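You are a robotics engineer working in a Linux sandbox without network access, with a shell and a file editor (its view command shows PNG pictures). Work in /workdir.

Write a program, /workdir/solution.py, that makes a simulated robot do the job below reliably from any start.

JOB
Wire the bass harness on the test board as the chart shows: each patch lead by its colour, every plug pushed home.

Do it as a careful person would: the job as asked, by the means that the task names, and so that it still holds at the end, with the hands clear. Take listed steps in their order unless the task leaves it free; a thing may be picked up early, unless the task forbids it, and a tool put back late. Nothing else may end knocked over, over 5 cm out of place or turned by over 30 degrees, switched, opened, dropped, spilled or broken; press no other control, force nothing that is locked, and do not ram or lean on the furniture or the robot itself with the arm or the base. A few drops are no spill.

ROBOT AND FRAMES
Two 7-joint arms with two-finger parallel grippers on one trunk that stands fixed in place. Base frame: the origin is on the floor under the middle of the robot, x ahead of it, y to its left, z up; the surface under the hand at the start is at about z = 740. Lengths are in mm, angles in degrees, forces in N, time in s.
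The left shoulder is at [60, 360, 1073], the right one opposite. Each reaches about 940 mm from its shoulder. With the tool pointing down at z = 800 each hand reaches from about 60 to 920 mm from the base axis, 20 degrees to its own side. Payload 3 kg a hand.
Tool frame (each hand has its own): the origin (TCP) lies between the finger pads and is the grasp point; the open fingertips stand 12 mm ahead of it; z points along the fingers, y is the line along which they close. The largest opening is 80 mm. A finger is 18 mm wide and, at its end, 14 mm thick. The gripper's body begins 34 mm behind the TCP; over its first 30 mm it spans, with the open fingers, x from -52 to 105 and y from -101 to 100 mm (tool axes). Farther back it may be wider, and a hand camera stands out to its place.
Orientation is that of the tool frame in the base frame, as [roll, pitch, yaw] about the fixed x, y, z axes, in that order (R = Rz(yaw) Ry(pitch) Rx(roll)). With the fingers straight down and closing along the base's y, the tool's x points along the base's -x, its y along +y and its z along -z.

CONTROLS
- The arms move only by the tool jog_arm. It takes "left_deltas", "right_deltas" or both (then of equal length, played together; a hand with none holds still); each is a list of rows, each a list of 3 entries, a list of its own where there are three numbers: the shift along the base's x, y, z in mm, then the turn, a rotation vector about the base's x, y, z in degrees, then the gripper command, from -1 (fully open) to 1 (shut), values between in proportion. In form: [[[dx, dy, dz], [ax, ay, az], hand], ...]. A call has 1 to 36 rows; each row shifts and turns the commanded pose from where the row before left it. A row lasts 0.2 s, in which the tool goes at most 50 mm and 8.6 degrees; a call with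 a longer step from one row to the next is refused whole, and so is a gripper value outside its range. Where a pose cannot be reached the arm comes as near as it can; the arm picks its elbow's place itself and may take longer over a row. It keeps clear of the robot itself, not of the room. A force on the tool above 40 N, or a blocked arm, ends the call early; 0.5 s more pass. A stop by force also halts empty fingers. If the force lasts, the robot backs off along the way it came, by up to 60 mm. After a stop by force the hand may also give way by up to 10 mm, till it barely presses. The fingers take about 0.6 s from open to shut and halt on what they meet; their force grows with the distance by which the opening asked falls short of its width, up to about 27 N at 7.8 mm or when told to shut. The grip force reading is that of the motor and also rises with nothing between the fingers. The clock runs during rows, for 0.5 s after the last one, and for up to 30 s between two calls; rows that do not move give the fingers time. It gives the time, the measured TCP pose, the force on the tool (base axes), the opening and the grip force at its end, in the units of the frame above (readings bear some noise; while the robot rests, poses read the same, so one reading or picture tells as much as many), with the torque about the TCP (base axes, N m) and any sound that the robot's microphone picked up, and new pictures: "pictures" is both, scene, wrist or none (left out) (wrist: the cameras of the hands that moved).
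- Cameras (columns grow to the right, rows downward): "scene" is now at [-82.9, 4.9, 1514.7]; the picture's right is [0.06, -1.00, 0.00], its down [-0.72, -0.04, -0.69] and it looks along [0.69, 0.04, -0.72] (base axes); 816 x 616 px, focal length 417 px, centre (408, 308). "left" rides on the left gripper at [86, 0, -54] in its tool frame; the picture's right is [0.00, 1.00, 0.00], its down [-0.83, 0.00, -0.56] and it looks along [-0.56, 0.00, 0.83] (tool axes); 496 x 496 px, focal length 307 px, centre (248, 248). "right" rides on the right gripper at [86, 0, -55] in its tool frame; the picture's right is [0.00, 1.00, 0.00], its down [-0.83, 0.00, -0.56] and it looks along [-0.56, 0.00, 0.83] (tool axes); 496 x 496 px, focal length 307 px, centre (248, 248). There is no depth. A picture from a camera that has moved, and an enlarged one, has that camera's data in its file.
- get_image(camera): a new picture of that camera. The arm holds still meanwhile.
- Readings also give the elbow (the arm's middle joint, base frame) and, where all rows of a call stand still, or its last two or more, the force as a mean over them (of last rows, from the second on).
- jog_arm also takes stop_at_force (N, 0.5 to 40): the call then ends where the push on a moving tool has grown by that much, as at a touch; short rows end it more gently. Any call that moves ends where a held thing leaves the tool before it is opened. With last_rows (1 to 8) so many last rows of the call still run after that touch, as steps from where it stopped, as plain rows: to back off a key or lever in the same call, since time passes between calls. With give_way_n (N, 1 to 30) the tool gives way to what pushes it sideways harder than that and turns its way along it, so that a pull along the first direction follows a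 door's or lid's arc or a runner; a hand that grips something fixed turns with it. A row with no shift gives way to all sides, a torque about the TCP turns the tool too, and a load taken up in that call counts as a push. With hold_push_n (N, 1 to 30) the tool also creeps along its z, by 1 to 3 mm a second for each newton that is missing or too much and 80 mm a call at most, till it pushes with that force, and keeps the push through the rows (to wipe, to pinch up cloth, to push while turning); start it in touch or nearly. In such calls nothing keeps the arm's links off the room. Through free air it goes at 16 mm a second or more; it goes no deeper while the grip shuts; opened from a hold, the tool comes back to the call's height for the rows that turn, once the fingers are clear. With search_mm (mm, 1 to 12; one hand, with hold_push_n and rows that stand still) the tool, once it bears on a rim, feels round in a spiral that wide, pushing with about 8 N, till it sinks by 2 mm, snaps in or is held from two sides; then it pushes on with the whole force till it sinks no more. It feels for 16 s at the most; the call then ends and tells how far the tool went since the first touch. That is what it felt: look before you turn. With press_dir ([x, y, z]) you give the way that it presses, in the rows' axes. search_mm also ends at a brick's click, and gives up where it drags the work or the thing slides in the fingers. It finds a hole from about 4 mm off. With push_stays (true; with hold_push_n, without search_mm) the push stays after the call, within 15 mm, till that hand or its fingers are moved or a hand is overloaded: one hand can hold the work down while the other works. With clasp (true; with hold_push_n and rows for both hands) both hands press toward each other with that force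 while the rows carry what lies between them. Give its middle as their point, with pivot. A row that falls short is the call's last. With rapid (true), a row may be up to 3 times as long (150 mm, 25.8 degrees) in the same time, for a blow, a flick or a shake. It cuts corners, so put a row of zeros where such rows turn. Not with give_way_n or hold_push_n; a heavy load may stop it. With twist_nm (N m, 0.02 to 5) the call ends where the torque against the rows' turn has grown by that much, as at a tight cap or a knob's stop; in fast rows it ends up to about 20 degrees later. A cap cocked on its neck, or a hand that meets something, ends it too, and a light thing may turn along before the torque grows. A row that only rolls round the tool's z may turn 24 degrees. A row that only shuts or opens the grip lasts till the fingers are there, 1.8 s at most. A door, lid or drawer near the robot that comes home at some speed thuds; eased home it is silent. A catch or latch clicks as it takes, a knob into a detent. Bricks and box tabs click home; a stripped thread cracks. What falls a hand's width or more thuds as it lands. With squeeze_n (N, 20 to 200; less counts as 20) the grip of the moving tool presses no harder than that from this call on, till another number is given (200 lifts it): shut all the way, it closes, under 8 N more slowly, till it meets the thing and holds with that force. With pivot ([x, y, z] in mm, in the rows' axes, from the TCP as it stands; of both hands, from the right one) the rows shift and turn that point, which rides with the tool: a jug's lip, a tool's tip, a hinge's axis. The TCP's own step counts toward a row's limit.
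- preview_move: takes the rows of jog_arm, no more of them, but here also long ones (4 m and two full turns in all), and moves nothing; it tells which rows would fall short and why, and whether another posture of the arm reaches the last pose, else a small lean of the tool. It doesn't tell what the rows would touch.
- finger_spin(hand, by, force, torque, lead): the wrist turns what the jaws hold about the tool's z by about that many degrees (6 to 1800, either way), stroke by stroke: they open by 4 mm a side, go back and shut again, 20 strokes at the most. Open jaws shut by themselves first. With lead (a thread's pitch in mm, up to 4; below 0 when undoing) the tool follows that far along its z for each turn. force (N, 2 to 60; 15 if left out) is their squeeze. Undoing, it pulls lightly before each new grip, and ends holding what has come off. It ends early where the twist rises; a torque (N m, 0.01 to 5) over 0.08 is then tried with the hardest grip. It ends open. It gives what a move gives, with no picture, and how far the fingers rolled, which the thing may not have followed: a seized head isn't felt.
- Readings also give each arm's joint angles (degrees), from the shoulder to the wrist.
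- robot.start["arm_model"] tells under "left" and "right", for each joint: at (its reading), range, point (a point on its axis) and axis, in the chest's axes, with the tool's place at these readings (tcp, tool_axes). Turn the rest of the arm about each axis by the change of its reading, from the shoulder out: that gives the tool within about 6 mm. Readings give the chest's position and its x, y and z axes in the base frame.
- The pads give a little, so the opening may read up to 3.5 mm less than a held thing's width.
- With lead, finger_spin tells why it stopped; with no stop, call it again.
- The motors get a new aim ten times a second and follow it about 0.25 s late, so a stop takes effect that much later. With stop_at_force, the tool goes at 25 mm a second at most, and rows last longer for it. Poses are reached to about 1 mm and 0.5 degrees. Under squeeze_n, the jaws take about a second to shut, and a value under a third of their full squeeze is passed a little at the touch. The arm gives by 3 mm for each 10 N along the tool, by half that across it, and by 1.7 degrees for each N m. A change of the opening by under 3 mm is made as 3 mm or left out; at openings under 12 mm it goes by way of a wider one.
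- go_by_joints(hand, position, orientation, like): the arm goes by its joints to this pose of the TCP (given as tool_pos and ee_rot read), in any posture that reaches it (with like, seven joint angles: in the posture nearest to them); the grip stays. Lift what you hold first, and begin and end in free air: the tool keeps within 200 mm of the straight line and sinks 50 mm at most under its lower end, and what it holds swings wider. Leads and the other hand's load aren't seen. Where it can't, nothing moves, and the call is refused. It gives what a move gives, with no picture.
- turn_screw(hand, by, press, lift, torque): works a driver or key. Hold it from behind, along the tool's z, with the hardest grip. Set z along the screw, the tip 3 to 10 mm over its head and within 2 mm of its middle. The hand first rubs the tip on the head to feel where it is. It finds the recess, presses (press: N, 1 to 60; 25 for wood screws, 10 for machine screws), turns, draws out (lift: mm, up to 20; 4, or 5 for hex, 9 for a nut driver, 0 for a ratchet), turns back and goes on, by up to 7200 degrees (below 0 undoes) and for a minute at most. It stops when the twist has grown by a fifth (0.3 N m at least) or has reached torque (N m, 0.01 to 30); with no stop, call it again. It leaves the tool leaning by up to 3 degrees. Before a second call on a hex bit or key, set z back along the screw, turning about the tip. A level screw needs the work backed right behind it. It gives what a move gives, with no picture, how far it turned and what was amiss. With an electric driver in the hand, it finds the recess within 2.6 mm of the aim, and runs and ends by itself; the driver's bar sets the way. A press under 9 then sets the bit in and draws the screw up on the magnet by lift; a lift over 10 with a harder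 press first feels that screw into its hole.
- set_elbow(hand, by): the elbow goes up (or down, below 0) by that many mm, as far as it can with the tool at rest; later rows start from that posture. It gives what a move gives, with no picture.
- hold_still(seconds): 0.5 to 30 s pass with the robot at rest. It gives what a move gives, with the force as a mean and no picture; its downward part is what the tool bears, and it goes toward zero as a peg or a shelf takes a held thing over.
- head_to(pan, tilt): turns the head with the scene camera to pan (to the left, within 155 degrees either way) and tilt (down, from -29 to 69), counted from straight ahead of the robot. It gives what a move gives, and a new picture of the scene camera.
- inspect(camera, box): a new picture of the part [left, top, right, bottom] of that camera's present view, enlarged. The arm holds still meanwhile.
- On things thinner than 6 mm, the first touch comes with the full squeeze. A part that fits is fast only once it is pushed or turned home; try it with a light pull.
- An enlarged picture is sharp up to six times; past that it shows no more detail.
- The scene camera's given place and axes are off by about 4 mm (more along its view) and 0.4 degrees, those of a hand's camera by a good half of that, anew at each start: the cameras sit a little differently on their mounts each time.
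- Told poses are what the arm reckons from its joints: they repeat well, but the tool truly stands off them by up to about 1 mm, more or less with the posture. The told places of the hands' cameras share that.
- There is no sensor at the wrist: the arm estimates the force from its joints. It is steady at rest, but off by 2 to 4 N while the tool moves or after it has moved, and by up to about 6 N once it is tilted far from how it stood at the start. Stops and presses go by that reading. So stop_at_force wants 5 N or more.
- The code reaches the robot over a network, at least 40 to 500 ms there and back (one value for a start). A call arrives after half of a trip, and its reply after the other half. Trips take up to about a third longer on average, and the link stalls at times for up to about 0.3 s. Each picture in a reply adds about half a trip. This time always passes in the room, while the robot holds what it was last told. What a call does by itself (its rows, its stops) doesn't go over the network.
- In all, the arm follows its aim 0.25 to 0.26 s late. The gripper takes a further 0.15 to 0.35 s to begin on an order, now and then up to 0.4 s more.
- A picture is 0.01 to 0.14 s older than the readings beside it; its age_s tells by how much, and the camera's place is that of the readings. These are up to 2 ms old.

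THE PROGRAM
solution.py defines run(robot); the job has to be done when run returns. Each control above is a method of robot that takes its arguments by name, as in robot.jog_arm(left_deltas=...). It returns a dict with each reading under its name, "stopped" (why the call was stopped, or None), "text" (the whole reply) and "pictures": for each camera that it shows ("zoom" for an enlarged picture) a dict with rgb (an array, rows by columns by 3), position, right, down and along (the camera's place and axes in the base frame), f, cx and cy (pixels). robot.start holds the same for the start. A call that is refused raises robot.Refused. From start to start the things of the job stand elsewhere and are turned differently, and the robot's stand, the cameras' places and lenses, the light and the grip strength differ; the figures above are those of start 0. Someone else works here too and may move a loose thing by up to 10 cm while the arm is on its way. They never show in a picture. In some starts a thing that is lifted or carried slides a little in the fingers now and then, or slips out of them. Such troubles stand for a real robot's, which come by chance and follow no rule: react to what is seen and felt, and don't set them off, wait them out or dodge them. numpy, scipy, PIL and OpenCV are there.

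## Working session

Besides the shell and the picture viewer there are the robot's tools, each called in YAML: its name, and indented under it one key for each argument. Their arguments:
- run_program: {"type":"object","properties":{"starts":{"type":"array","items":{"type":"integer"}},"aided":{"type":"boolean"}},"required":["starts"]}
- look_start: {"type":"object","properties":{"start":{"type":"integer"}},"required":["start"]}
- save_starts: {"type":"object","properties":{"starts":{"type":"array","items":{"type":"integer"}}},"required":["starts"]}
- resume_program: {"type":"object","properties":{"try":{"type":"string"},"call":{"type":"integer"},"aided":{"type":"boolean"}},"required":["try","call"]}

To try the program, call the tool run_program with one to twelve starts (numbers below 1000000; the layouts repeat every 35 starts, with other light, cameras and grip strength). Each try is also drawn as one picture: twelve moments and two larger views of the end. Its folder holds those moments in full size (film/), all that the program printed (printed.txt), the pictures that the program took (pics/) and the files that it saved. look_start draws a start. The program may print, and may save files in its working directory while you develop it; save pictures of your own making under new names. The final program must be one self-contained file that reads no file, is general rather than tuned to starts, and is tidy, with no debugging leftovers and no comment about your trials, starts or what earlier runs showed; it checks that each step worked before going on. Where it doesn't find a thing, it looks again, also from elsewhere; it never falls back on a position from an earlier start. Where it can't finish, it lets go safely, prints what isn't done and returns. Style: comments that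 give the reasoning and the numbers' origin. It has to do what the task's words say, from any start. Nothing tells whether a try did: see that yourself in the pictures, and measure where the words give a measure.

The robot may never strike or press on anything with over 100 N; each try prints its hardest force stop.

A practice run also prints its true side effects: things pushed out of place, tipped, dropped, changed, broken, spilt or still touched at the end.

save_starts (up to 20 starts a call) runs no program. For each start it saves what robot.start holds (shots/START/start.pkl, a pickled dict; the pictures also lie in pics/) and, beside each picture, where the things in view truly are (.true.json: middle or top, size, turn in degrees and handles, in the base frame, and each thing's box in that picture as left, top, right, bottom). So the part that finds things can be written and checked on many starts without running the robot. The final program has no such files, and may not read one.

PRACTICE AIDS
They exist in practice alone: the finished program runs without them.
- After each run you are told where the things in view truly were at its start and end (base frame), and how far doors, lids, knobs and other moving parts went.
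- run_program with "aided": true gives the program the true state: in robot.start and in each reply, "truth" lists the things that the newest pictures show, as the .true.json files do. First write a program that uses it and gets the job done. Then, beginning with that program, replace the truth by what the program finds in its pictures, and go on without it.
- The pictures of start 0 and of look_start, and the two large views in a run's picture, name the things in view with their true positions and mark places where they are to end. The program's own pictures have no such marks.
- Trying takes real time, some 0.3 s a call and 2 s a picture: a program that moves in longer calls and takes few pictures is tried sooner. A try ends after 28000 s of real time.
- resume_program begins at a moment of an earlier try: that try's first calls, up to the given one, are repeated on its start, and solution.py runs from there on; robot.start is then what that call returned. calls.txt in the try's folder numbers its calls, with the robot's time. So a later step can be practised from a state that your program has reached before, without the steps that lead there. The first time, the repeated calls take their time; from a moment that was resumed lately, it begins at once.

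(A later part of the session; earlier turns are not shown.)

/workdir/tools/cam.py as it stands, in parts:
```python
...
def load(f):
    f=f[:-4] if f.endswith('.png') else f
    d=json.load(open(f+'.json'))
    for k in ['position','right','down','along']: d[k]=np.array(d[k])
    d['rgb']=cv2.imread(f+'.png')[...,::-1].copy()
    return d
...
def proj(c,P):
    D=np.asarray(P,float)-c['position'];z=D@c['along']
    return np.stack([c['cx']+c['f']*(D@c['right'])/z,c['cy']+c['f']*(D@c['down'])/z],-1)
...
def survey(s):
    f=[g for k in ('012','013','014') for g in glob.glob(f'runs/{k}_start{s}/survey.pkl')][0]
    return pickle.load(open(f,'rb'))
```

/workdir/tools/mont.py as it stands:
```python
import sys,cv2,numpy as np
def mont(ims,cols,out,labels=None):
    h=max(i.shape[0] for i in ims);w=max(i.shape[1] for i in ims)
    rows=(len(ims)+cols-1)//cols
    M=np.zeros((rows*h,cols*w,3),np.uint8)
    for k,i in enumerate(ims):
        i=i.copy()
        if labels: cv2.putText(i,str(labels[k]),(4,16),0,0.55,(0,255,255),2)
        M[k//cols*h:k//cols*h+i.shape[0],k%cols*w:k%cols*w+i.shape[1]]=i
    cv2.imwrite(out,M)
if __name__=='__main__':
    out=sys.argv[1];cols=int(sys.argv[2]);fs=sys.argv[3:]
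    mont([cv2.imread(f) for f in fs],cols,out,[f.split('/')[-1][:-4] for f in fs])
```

View /workdir/v/top0.png

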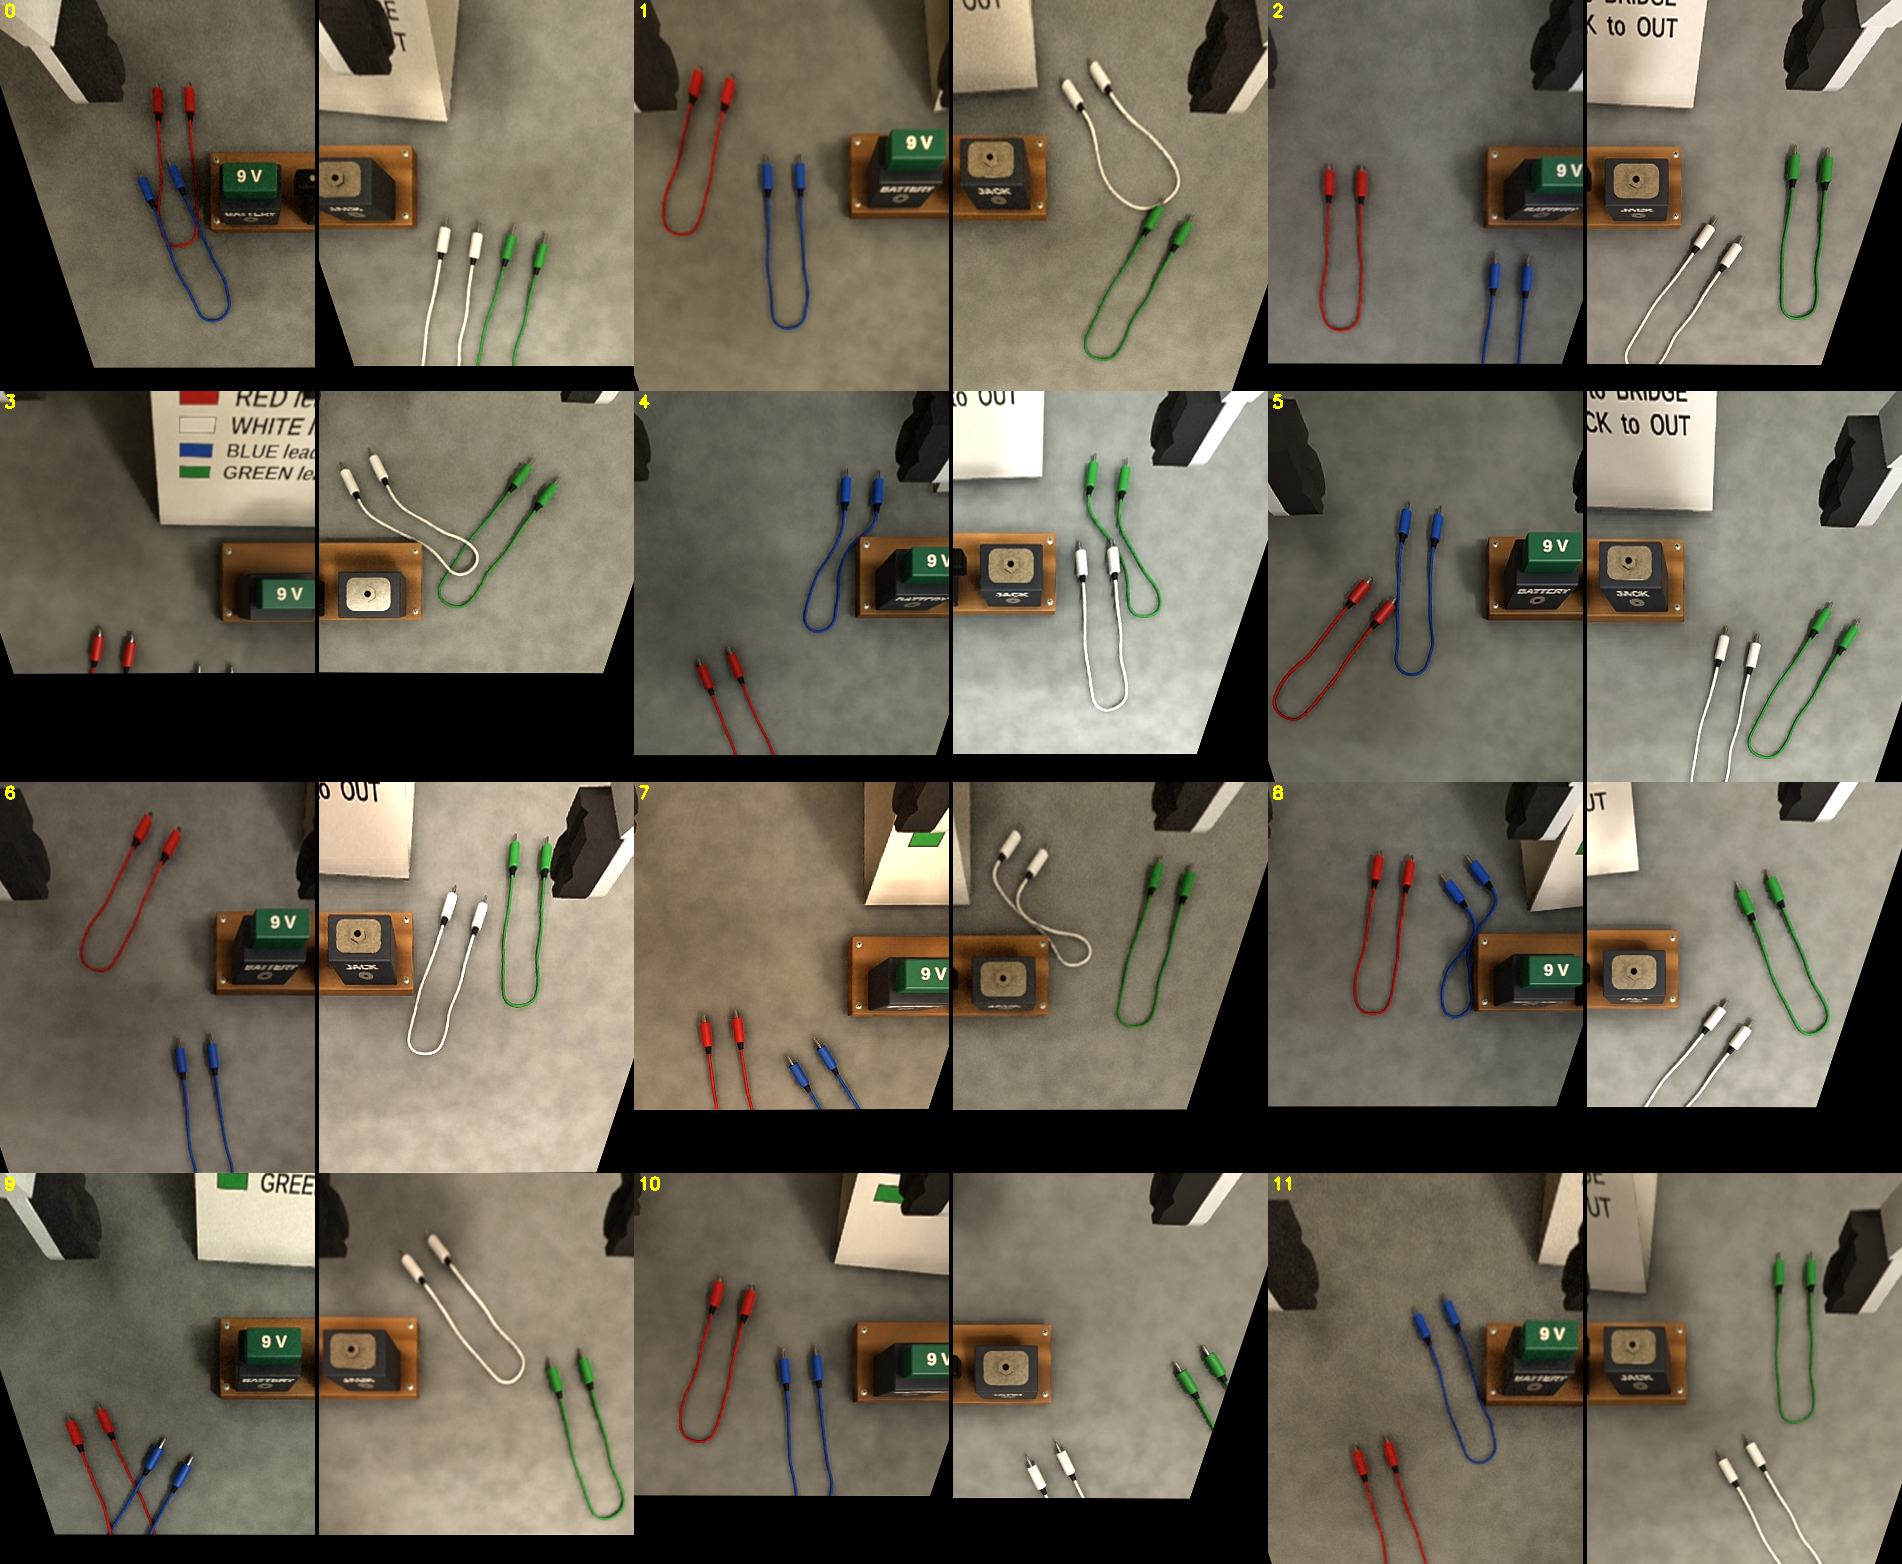

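View /workdir/v/top1.png

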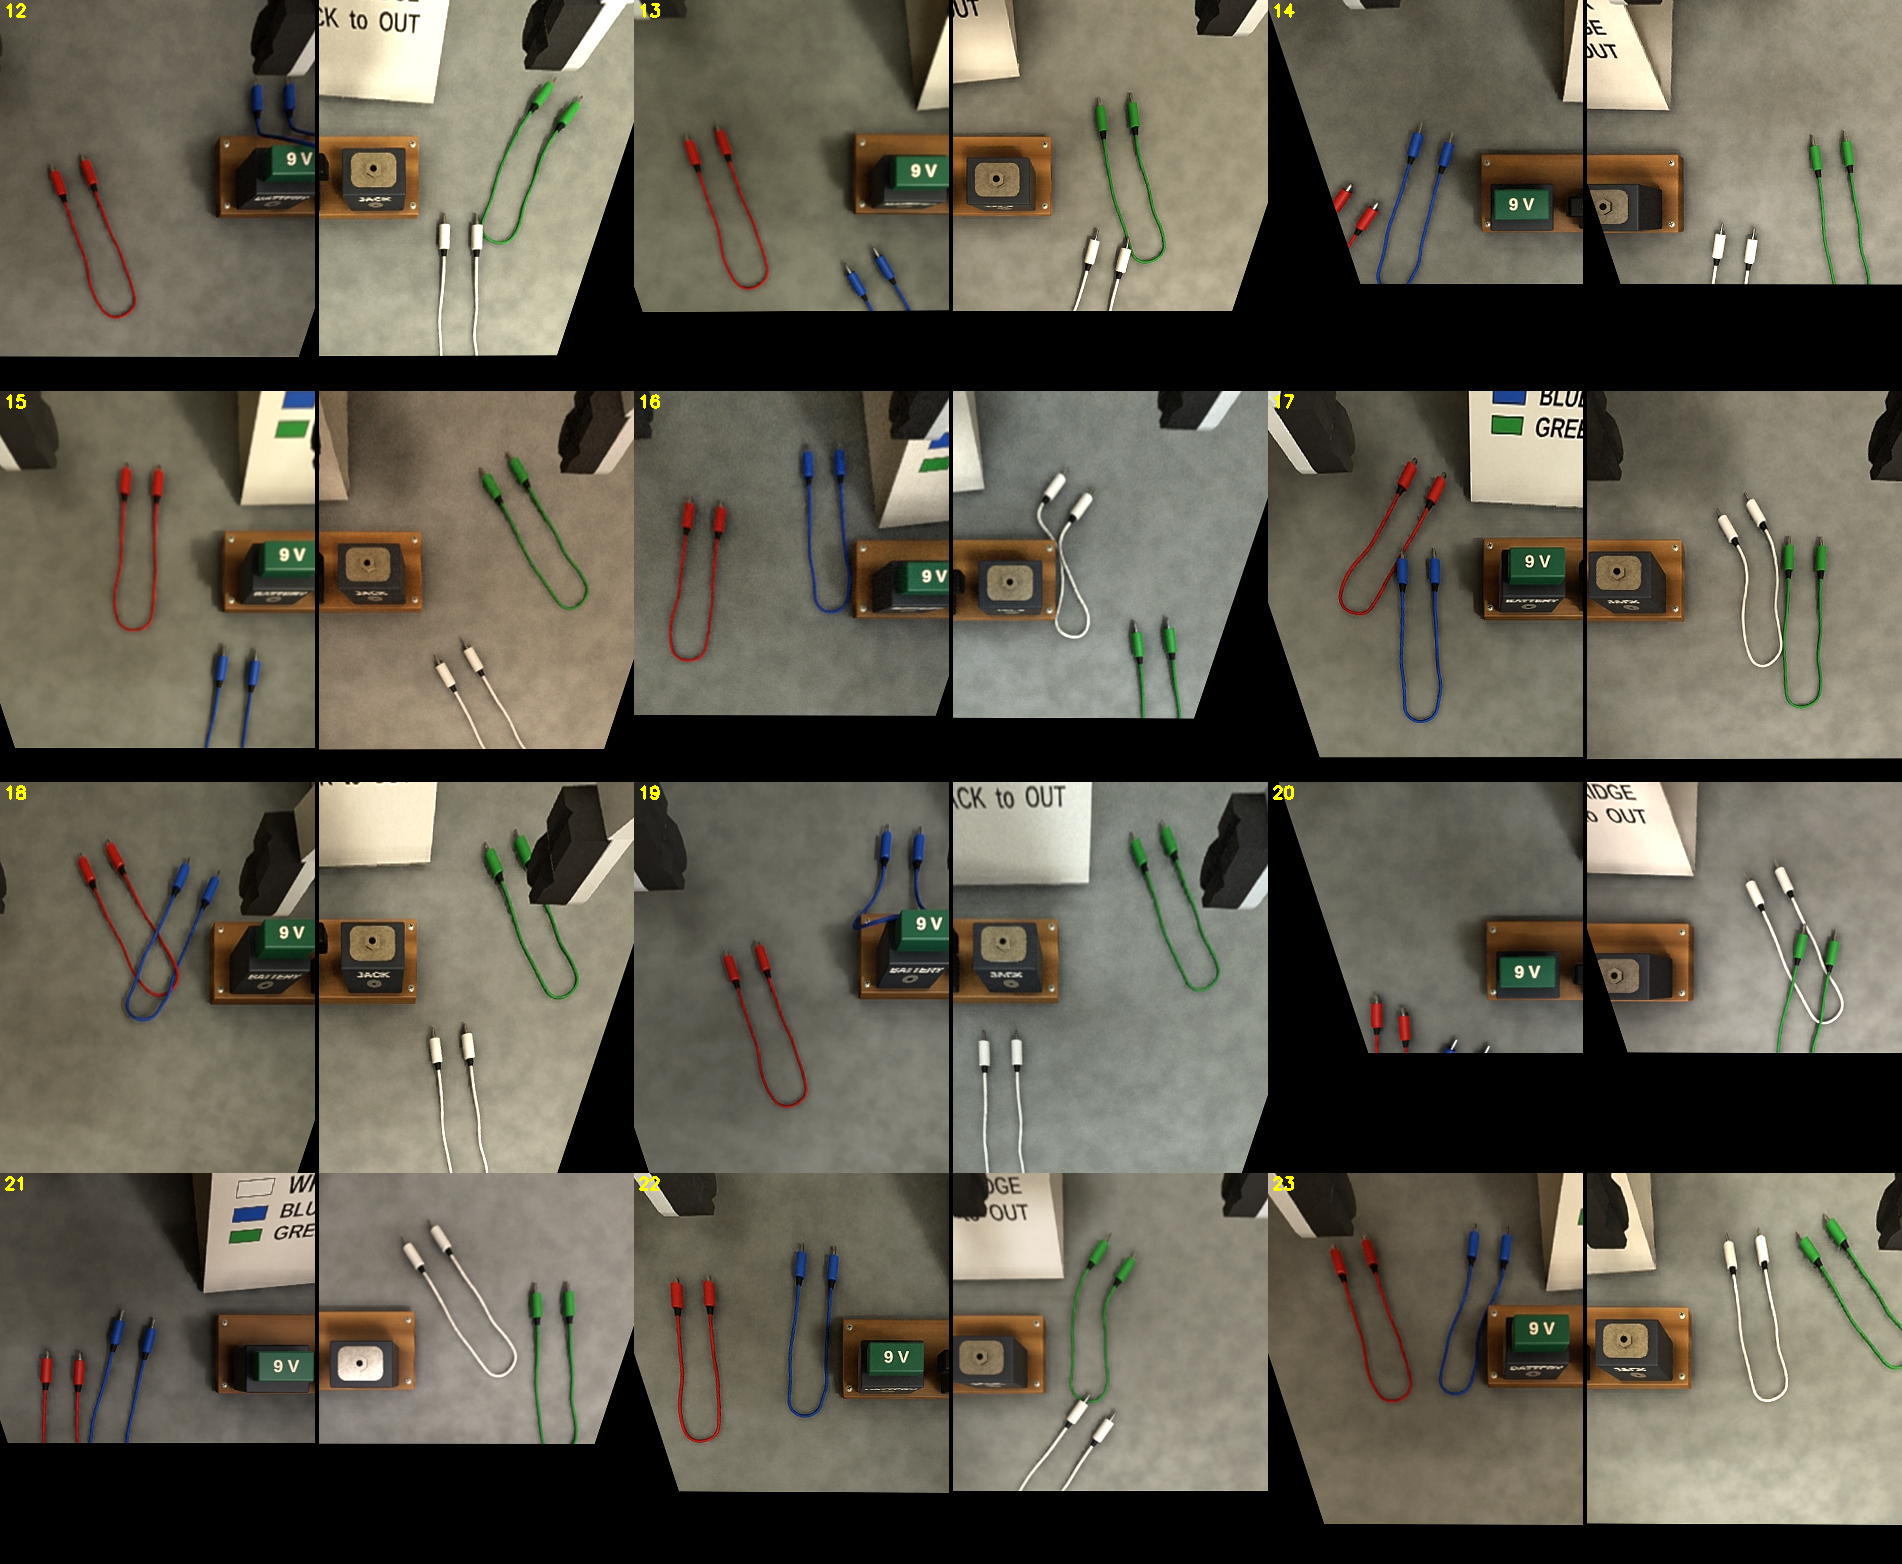

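View /workdir/v/top2.png

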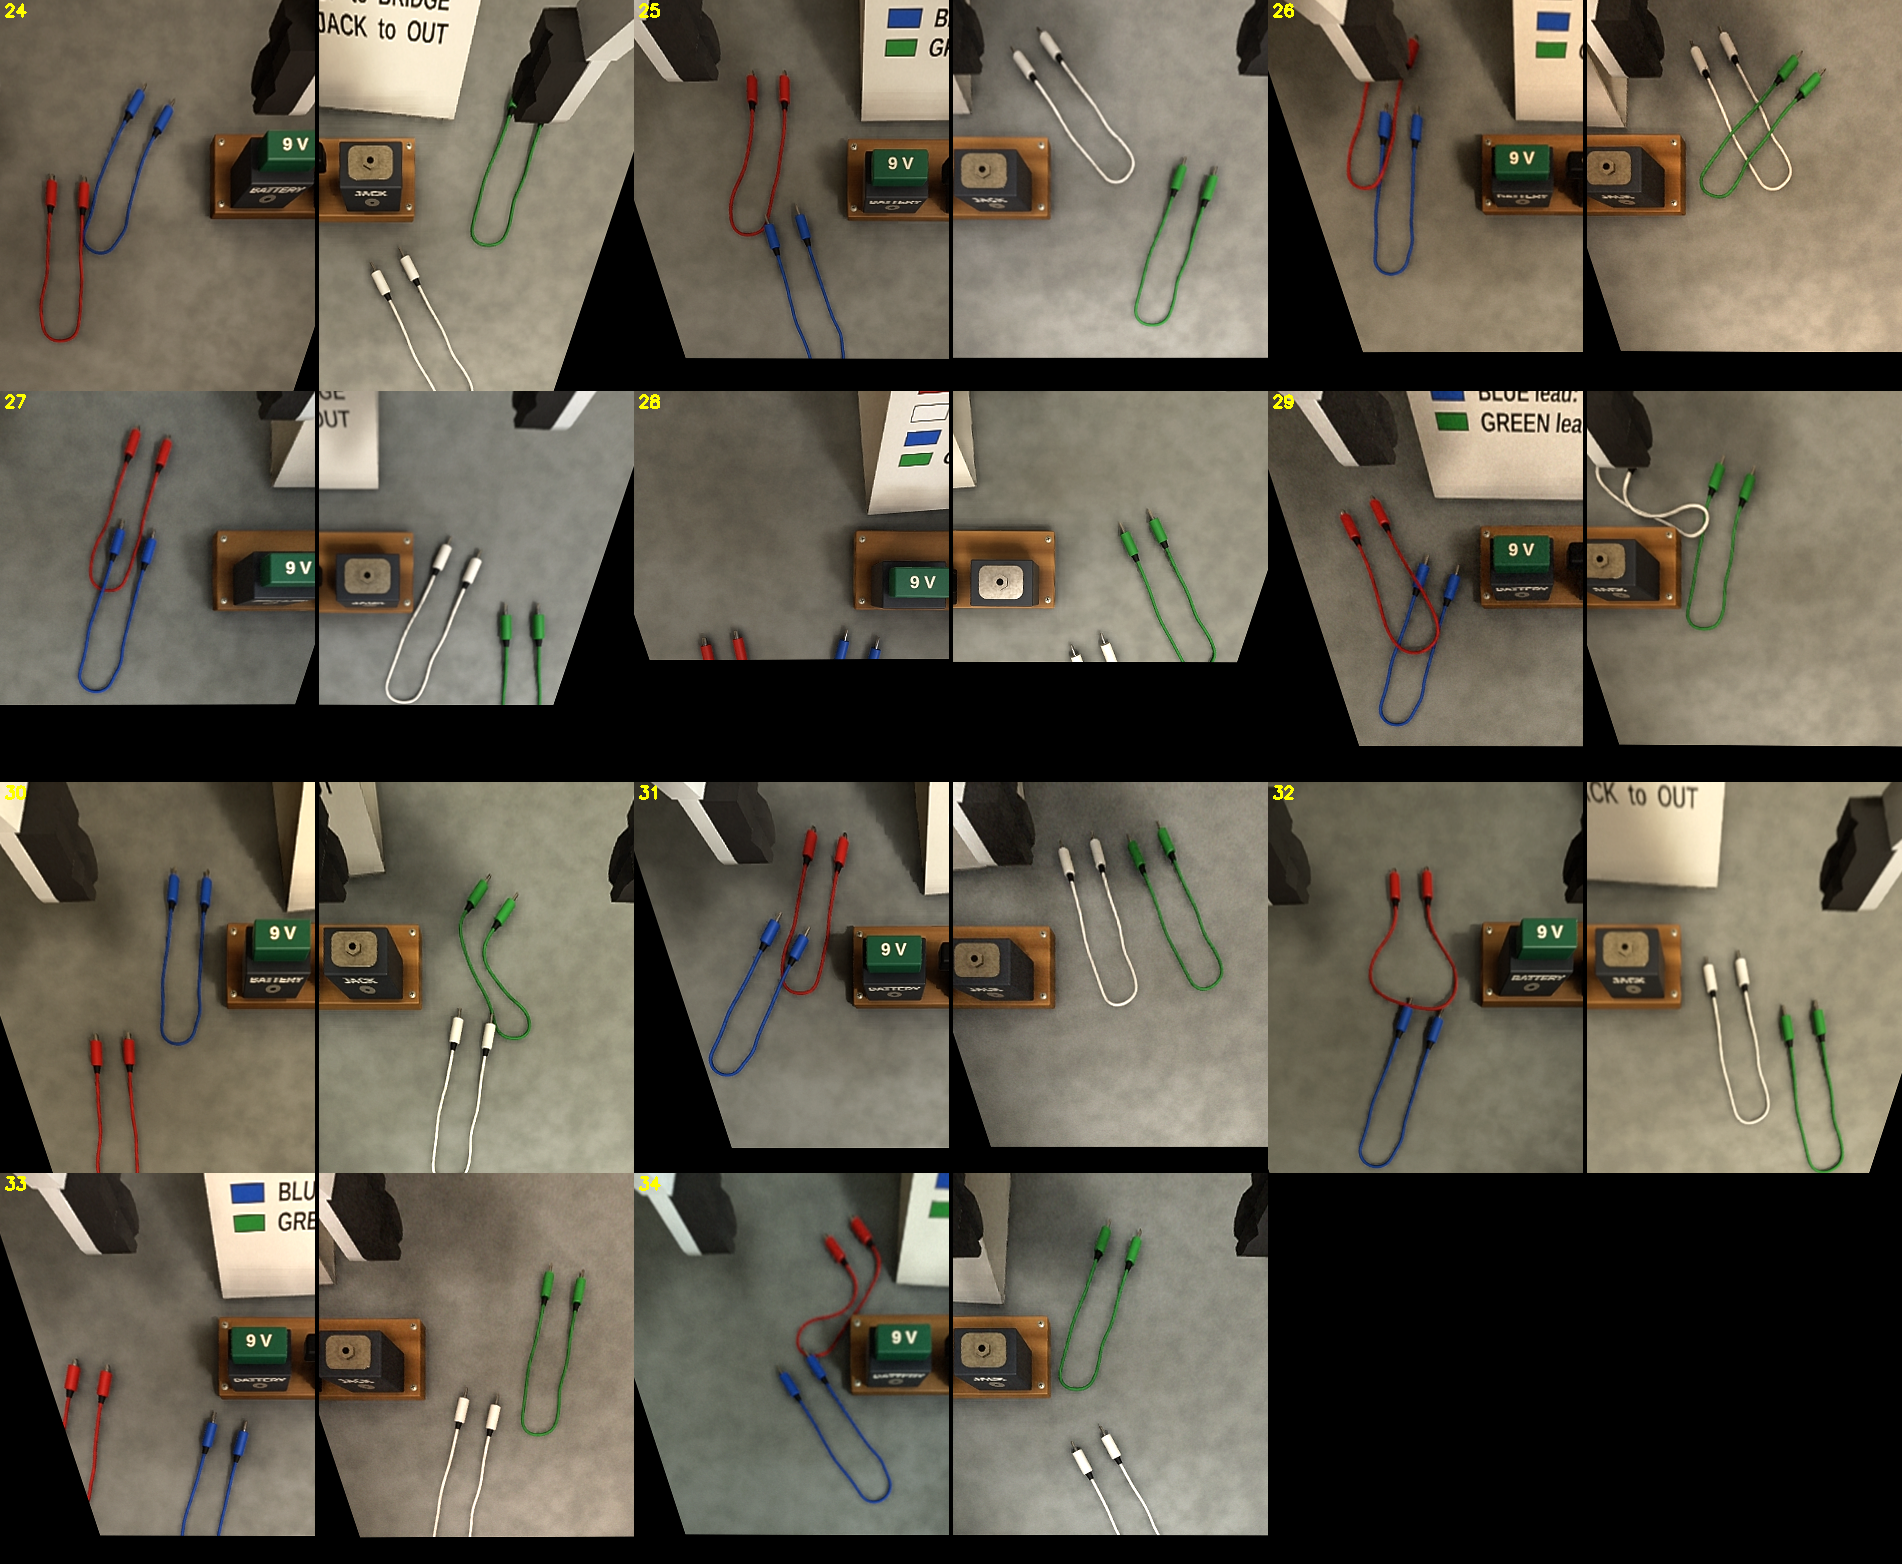

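```bash
cd /workdir && ls runs; for r in 006 007 008 009 010 011; do echo $r $(ls runs/${r}*/pics/*.png | xargs -n1 basename | tr '\n' ' '); done; python3 -c "
import pickle,numpy as np
s=pickle.load(open('shots/0/start.pkl','rb'))
print(s.keys()); print(s['arm_model']['right']); print(s['text'][:1500])"
```

```text
002_start1
004_start0
005_start0
006_start0
007_start0
008_start0
009_start0
010_start0
011_start12
012_start0
012_start1
012_start10
012_start11
012_start2
012_start3
012_start4
012_start5
012_start6
012_start7
012_start8
012_start9
013_start12
013_start13
013_start14
013_start15
013_start16
013_start17
013_start18
013_start19
013_start20
013_start21
013_start22
013_start23
014_start24
014_start25
014_start26
014_start27
014_start28
014_start29
014_start30
014_start31
014_start32
014_start33
014_start34
015_start0
006 000_left.png 000_right.png 000_scene.png 010_right.png 011_right.png 012_right.png 014_right.png 015_right.png 016_zoom.png 019_right.png 019_scene.png 020_zoom.png 021_zoom.png 022_right.png 037_right.png 038_right.png 039_right.png 040_right.png 042_right.png 042_scene.png 043_zoom.png
007 020_right.png 021_zoom.png 043_right.png 054_right.png 055_right.png 057_right.png 057_scene.png 058_zoom.png
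008 046_right.png 060_right.png 061_right.png 062_right.png 062_scene.png 063_zoom.png
009 021_left.png 023_right.png 024_zoom.png 025_zoom.png 027_zoom.png 030_zoom.png 032_zoom.png 034_zoom.png 037_zoom.png 039_zoom.png
010 039_left.png 040_zoom.png 045_zoom.png 049_zoom.png 054_zoom.png 055_zoom.png 070_zoom.png
011 000_left.png 000_right.png 000_scene.png 001_scene.png 002_zoom.png 003_zoom.png 004_zoom.png 005_left.png 005_right.png
dict_keys(['stopped', 'text', 't', 'left_tool_pos', 'left_ee_rot', 'left_force', 'left_ft_torque', 'left_grip_width', 'left_grip_force', 'left_joint angles', 'left_elbow', 'right_tool_pos', 'right_ee_rot', 'right_force', 'right_ft_torque', 'right_grip_width', 'right_grip_force', 'right_joint angles', 'right_elbow', 'chest position', 'chest axes', 'head pan, tilt', 'pictures', 'arm_model'])
{'at': [18.59, -7.51, 5.83, 133.33, 0.92, 54.18, 23.79], 'range': [[-164.0, 164.0], [-99.0, 99.0], [-164.0, 164.0], [6.0, 174.0], [-164.0, 164.0], [-33.0, 179.0], [-209.0, 119.0]], 'point': [[60.0, -360.0, 0.0], [60.0, -360.0, 0.0], [20.8, -373.2, 313.3], [95.3, -339.3, 324.0], [423.7, -192.9, 166.0], [423.7, -192.9, 166.0], [504.1, -157.4, 58.9]], 'axis': [[0.0, 0.0, 1.0], [-0.3188, 0.9478, 0.0], [-0.124, -0.0417, 0.9914], [-0.4125, 0.9109, -0.0133], [0.7415, 0.3273, -0.5857], [-0.4039, 0.9148, -0.0002], [-0.0004, -0.0004, -1.0]], 'slides': [False, False, False, False, False, False, False], 'tcp': [504.1, -157.4, -41.1], 'tool_axes': [[-1.0, -0.0006, 0.0004], [-0.0006, 1.0, -0.0004], [-0.0004, -0.0004, -1.0]]}
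t: 0.0
left_tool_pos: [606.6, 291.2, 1024.8]
left_ee_rot: [180.0, 0.0, -180.0]
left_force: [0.0, 0.0, 0.0]
left_ft_torque: [0.0, 0.0, 0.0]
left_grip_width: 80.0
left_grip_force: 0.0
left_joint angles: [4.3, 3.4, 2.9, 121.5, -0.2, 55.2, 7.3]
left_elbow: [160.0, 348.1, 1384.1]
right_tool_pos: [504.0, -157.2, 1032.0]
right_ee_rot: [-180.0, 0.0, -179.9]
right_force: [0.0, 0.0, 0.0]
right_ft_torque: [0.0, 0.0, 0.0]
right_grip_width: 80.0
right_grip_force: 0.1
right_joint angles: [18.6, -7.5, 5.8, 133.3, 0.9, 54.2, 23.8]
right_elbow: [95.1, -339.0, 1396.9]
chest position: [-0.2, 0.1, 1073.0]
chest axes: [[1.0, 0.0004, 0.0], [-0.0004, 1.0, 0.0], [0.0, 0.0, 1.0]]
head pan, tilt: [3.5, 46.1]
```

```bash
cd /workdir && python3 tools/mont.py v/a.png 4 runs/006_start0/pics/{011_right,012_right,014_right,015_right,016_zoom,019_right,020_zoom,021_zoom}.png
```

```text
(no output)
```

View /workdir/v/a.png

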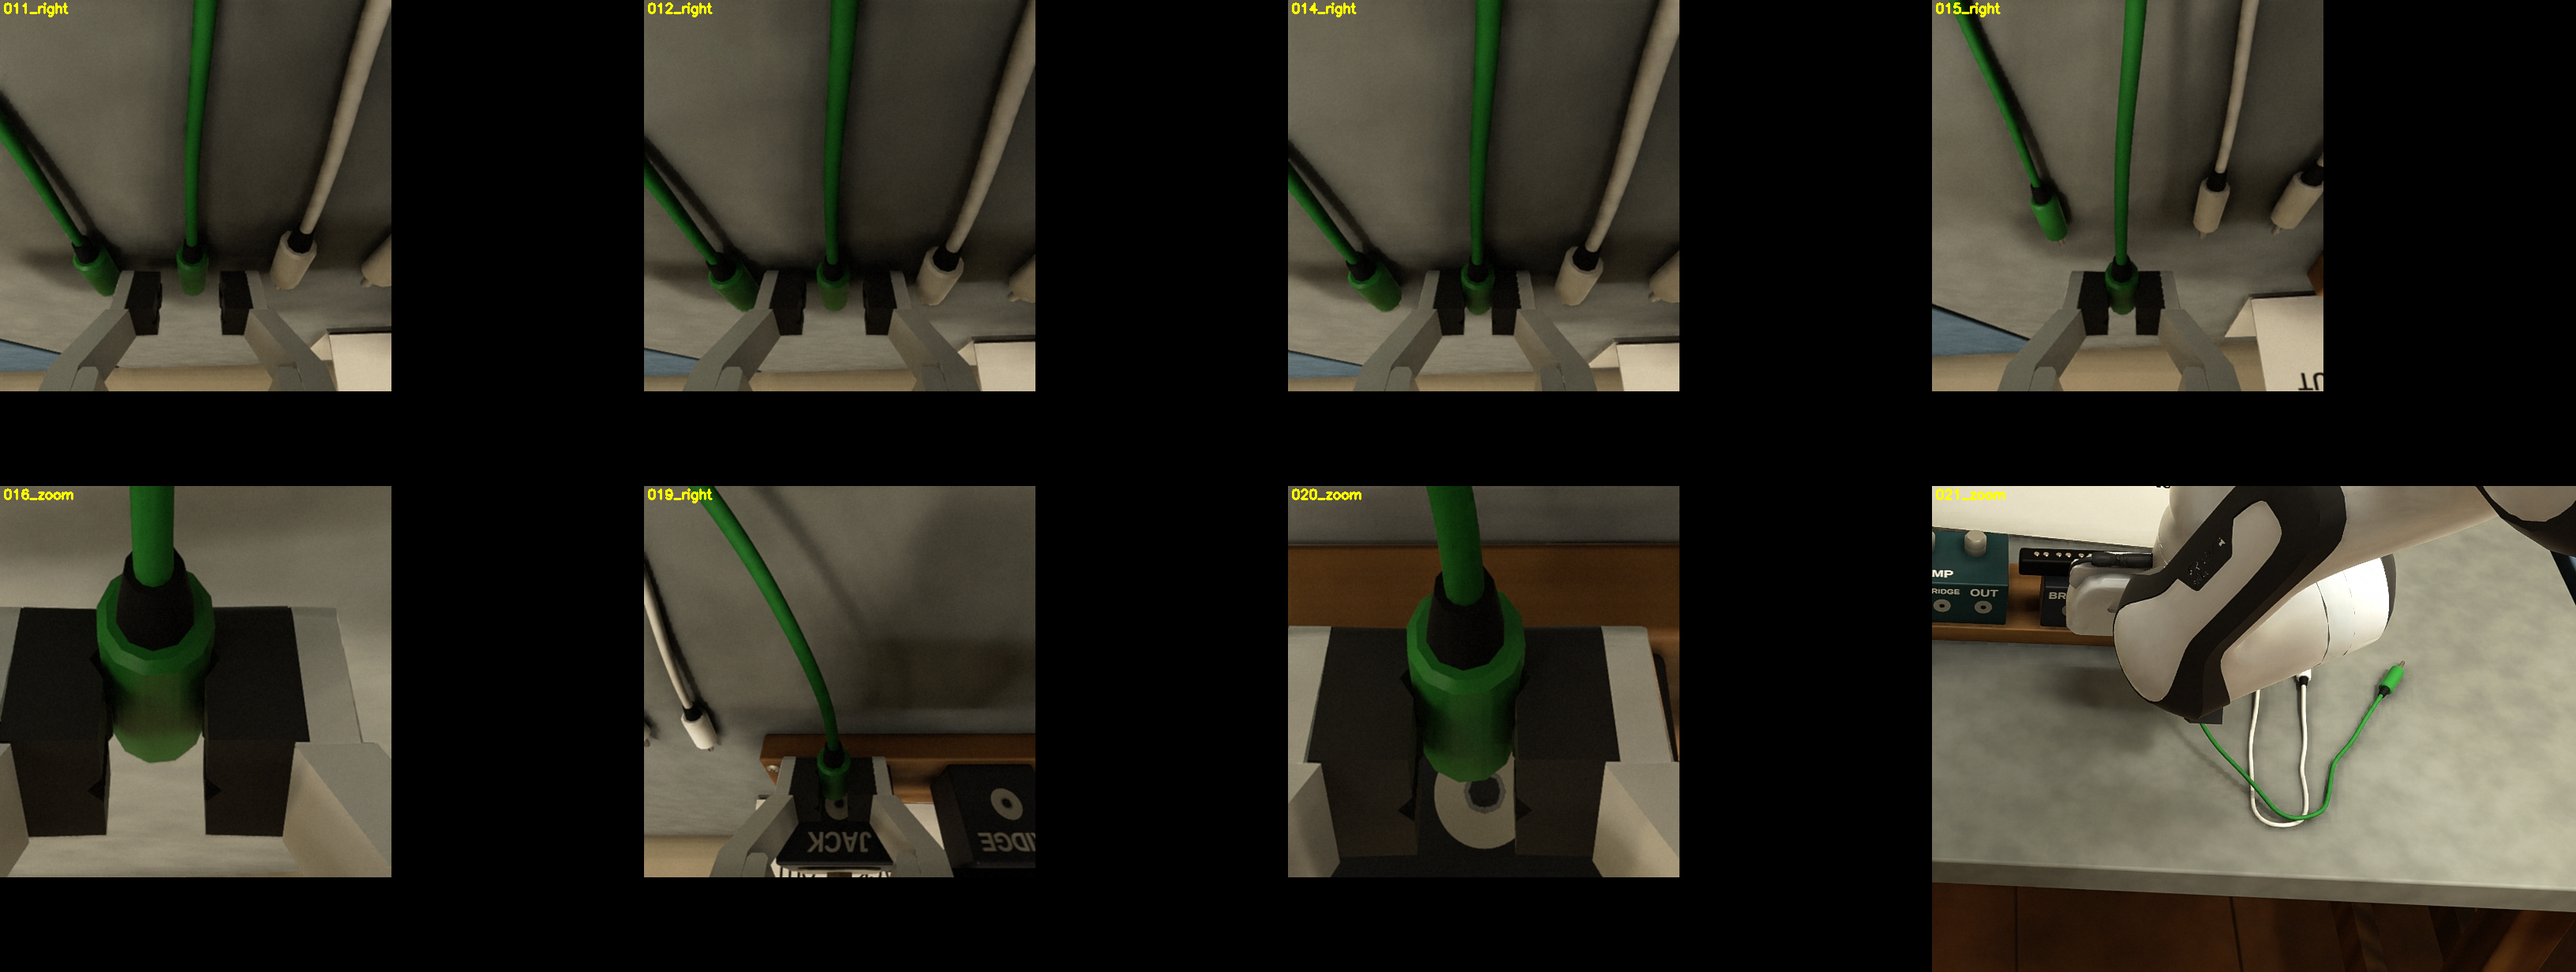

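```bash
cd /workdir && cat > /tmp/a.py <<'E'
import sys;sys.path.insert(0,'tools')
from cam import *
from mont import mont
ims=[cv2.resize(survey(s)['scene']['rgb'][...,::-1],(612,462),interpolation=cv2.INTER_AREA) for s in (3,12,19)]
ims+=[cv2.resize(survey(s)['zm']['rgb'][...,::-1],(612,462),interpolation=cv2.INTER_AREA) for s in (3,12,19,29,4,34)]
mont(ims,3,'v/a.png')
for s in (3,12,19,29,4,34): print([t for t in survey(s)['truth'] if 'plug' not in t['name'] and 'lead' not in t['name']])
import glob
for s in range(35):
    T=[t for f in glob.glob(f'shots/{s}/pics/*.true.json') for t in json.load(open(f))['things'] if 'plug' not in t['name'] and 'lead' not in t['name']]
    if T: print(s,T[0])
E
python3 /tmp/a.py | cut -c1-300 | head -20
```

```text
[]
[]
[]
[]
[]
[]
3 {'name': 'wiring chart', 'centre': [785.0, 58.0, 873.0], 'size': [420.0, 173.0, 265.0], 'yaw': -91.0, 'tilt': 0, 'foot_top_z': [740.0, 1005.0], 'box': [287, 152, 443, 265]}
7 {'name': 'wiring chart', 'centre': [856.0, -79.0, 873.0], 'size': [420.0, 173.0, 265.0], 'yaw': -90.0, 'tilt': 0, 'foot_top_z': [740.0, 1005.0], 'box': [340, 175, 464, 275]}
13 {'name': 'wiring chart', 'centre': [868.0, -75.0, 873.0], 'size': [420.0, 173.0, 265.0], 'yaw': -84.0, 'tilt': 0, 'foot_top_z': [740.0, 1005.0], 'box': [326, 155, 466, 272]}
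14 {'name': 'wiring chart', 'centre': [824.0, -7.0, 873.0], 'size': [420.0, 173.0, 265.0], 'yaw': -91.0, 'tilt': 0, 'foot_top_z': [740.0, 1005.0], 'box': [349, 141, 512, 264]}
15 {'name': 'wiring chart', 'centre': [906.0, -30.0, 873.0], 'size': [420.0, 173.0, 265.0], 'yaw': -89.0, 'tilt': 0, 'foot_top_z': [740.0, 1005.0], 'box': [327, 179, 455, 276]}
16 {'name': 'wiring chart', 'centre': [856.0, -80.0, 873.0], 'size': [420.0, 173.0, 265.0], 'yaw': -84.0, 'tilt': 0, 'foot_top_z': [740.0, 1005.0], 'box': [344, 179, 472, 280]}
20 {'name': 'wiring chart', 'centre': [830.0, -23.0, 873.0], 'size': [420.0, 173.0, 265.0], 'yaw': -92.0, 'tilt': 0, 'foot_top_z': [740.0, 1005.0], 'box': [379, 157, 522, 273]}
21 {'name': 'wiring chart', 'centre': [811.0, 14.0, 873.0], 'size': [420.0, 173.0, 265.0], 'yaw': -85.0, 'tilt': 0, 'foot_top_z': [740.0, 1005.0], 'box': [300, 163, 454, 285]}
22 {'name': 'wiring chart', 'centre': [861.0, -90.0, 873.0], 'size': [420.0, 173.0, 265.0], 'yaw': -89.0, 'tilt': 0, 'foot_top_z': [740.0, 1005.0], 'box': [376, 167, 527, 277]}
26 {'name': 'wiring chart', 'centre': [884.0, 50.0, 873.0], 'size': [420.0, 173.0, 265.0], 'yaw': -91.0, 'tilt': 0, 'foot_top_z': [740.0, 1005.0], 'box': [332, 204, 466, 301]}
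27 {'name': 'wiring chart', 'centre': [870.0, -130.0, 873.0], 'size': [420.0, 173.0, 265.0], 'yaw': -90.0, 'tilt': 0, 'foot_top_z': [740.0, 1005.0], 'box': [345, 189, 477, 289]}
28 {'name': 'wiring chart', 'centre': [802.0, -18.0, 873.0], 'size': [420.0, 173.0, 265.0], 'yaw': -85.0, 'tilt': 0, 'foot_top_z': [740.0, 1005.0], 'box': [302, 132, 476, 266]}
31 {'name': 'wiring chart', 'centre': [926.0, 16.0, 873.0], 'size': [420.0, 173.0, 265.0], 'yaw': -85.0, 'tilt': 0, 'foot_top_z': [740.0, 1005.0], 'box': [371, 195, 493, 282]}
33 {'name': 'wiring chart', 'centre': [903.0, 91.0, 873.0], 'size': [420.0, 173.0, 265.0], 'yaw': -87.0, 'tilt': 0, 'foot_top_z': [740.0, 1005.0], 'box': [325, 170, 470, 276]}
```

View /workdir/v/a.png

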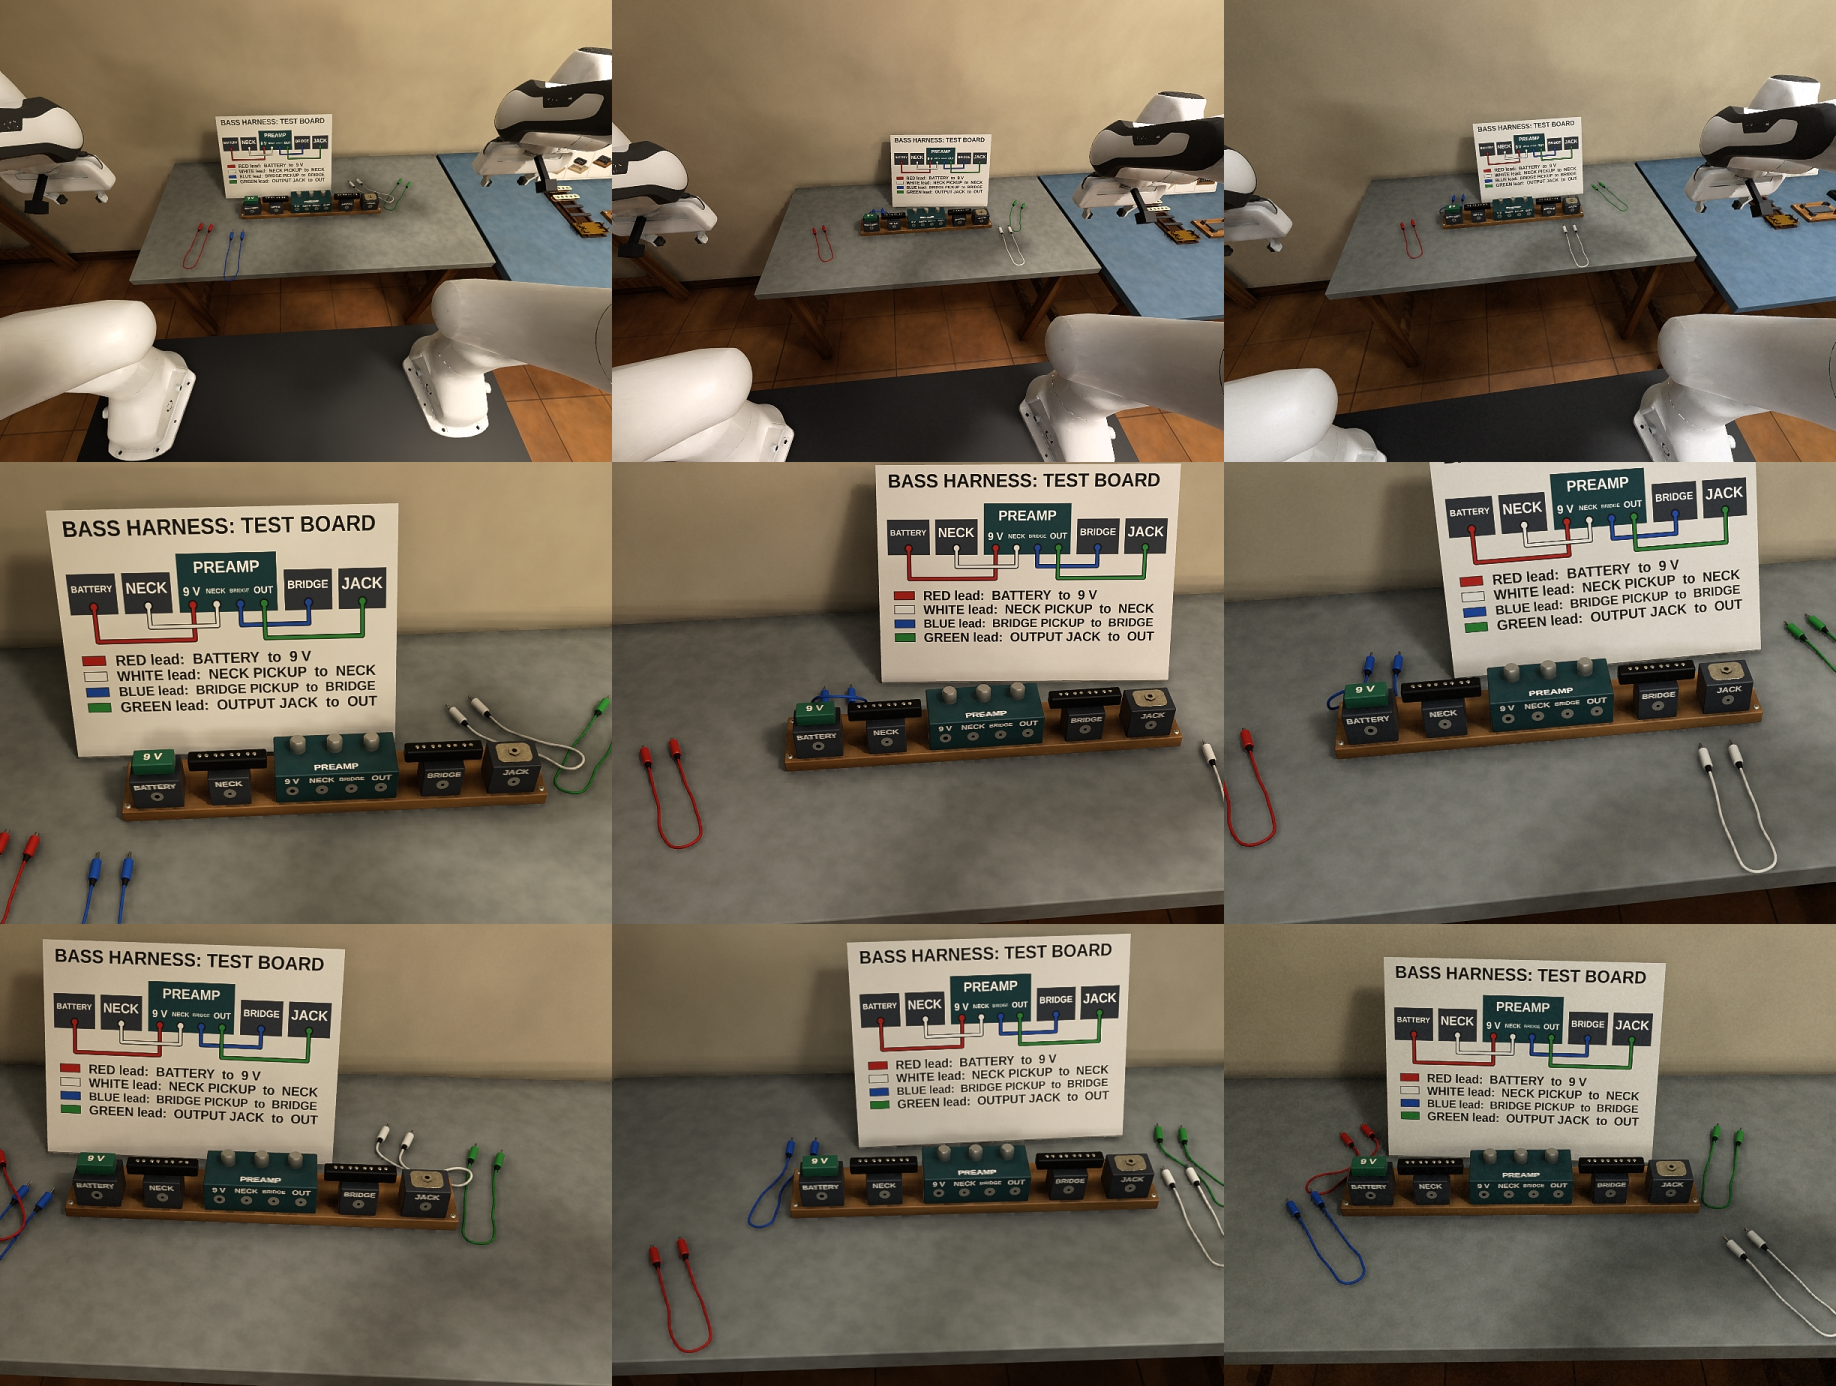

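```bash
cd /workdir && mkdir -p src
python3 -c "
import pickle,numpy as np
s=pickle.load(open('shots/0/start.pkl','rb'))
print(s['arm_model']['left'])
B=pickle.load(open('boards.pkl','rb'));print({k:(int(v[0]),int(v[1])) for k,v in B.items()})"
cat > /tmp/a.py <<'E'
import sys;sys.path.insert(0,'tools')
from cam import *
from mont import mont
def rect(c,o,ea,eb,a0,a1,b0,b1,s):
    B,A=np.meshgrid(np.arange(b1,b0,-1/s),np.arange(a0,a1,1/s),indexing='ij')
    uv=proj(c,o+A[...,None]*ea+B[...,None]*eb).astype(np.float32)
    return cv2.remap(c['rgb'],uv[...,0]-.5,uv[...,1]-.5,cv2.INTER_CUBIC)[...,::-1]
ims=[]
for s,cx,cy,yaw in ((3,785,58,-1),(14,824,-7,-1),(28,802,-18,5),(20,830,-23,-2)):
    a=np.radians(yaw);f=np.array([np.cos(a),np.sin(a),0]);r=np.array([np.sin(a),-np.cos(a),0])
    o=np.array([cx,cy,740])-86.5*f;up=f*.5+np.array([0,0,.866])
    im=np.ascontiguousarray(rect(survey(s)['zm'],o,r,up,-230,230,-20,330,2))
    cv2.rectangle(im,(40,48),(880,660),(0,0,255),1);ims.append(im)
mont(ims,2,'v/a.png')
E
python3 /tmp/a.py
```

```text
{'at': [4.33, 3.37, 2.9, 121.5, -0.21, 55.17, 7.33], 'range': [[-164.0, 164.0], [-99.0, 99.0], [-164.0, 164.0], [6.0, 174.0], [-164.0, 164.0], [-33.0, 179.0], [-209.0, 119.0]], 'point': [[60.0, 360.0, 0.0], [60.0, 360.0, 0.0], [78.5, 358.6, 315.5], [160.2, 348.2, 310.6], [519.5, 302.2, 158.8], [519.5, 302.2, 158.8], [606.7, 290.9, 51.8]], 'axis': [[0.0, 0.0, -1.0], [0.0756, 0.9971, 0.0], [-0.0586, 0.0044, -0.9983], [0.1258, 0.992, -0.003], [-0.8138, 0.1049, 0.5716], [0.1279, 0.9918, 0.0001], [0.0005, -0.0001, 1.0]], 'slides': [False, False, False, False, False, False, False], 'tcp': [606.7, 291.0, -48.2], 'tool_axes': [[-1.0, 0.0003, 0.0005], [0.0003, 1.0, 0.0001], [-0.0005, 0.0001, -1.0]]}
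{0: (698, 34), 1: (739, -68), 2: (695, -119), 3: (597, -60), 4: (693, -108), 5: (747, -63), 6: (727, -68), 7: (650, -120), 8: (649, -124), 9: (692, -13), 10: (649, -115), 11: (750, -64), 12: (685, -113), 13: (632, -65), 14: (600, 32), 15: (688, -60), 16: (650, -110), 17: (699, -17), 18: (736, -119), 19: (734, -55), 20: (585, 41), 21: (584, -70), 22: (641, -23), 23: (680, -9), 24: (736, -121), 25: (687, -17), 26: (680, 33), 27: (636, -117), 28: (585, -60), 29: (683, 31), 30: (746, -9), 31: (695, 37), 32: (743, -69), 33: (693, 41), 34: (691, -15)}
```

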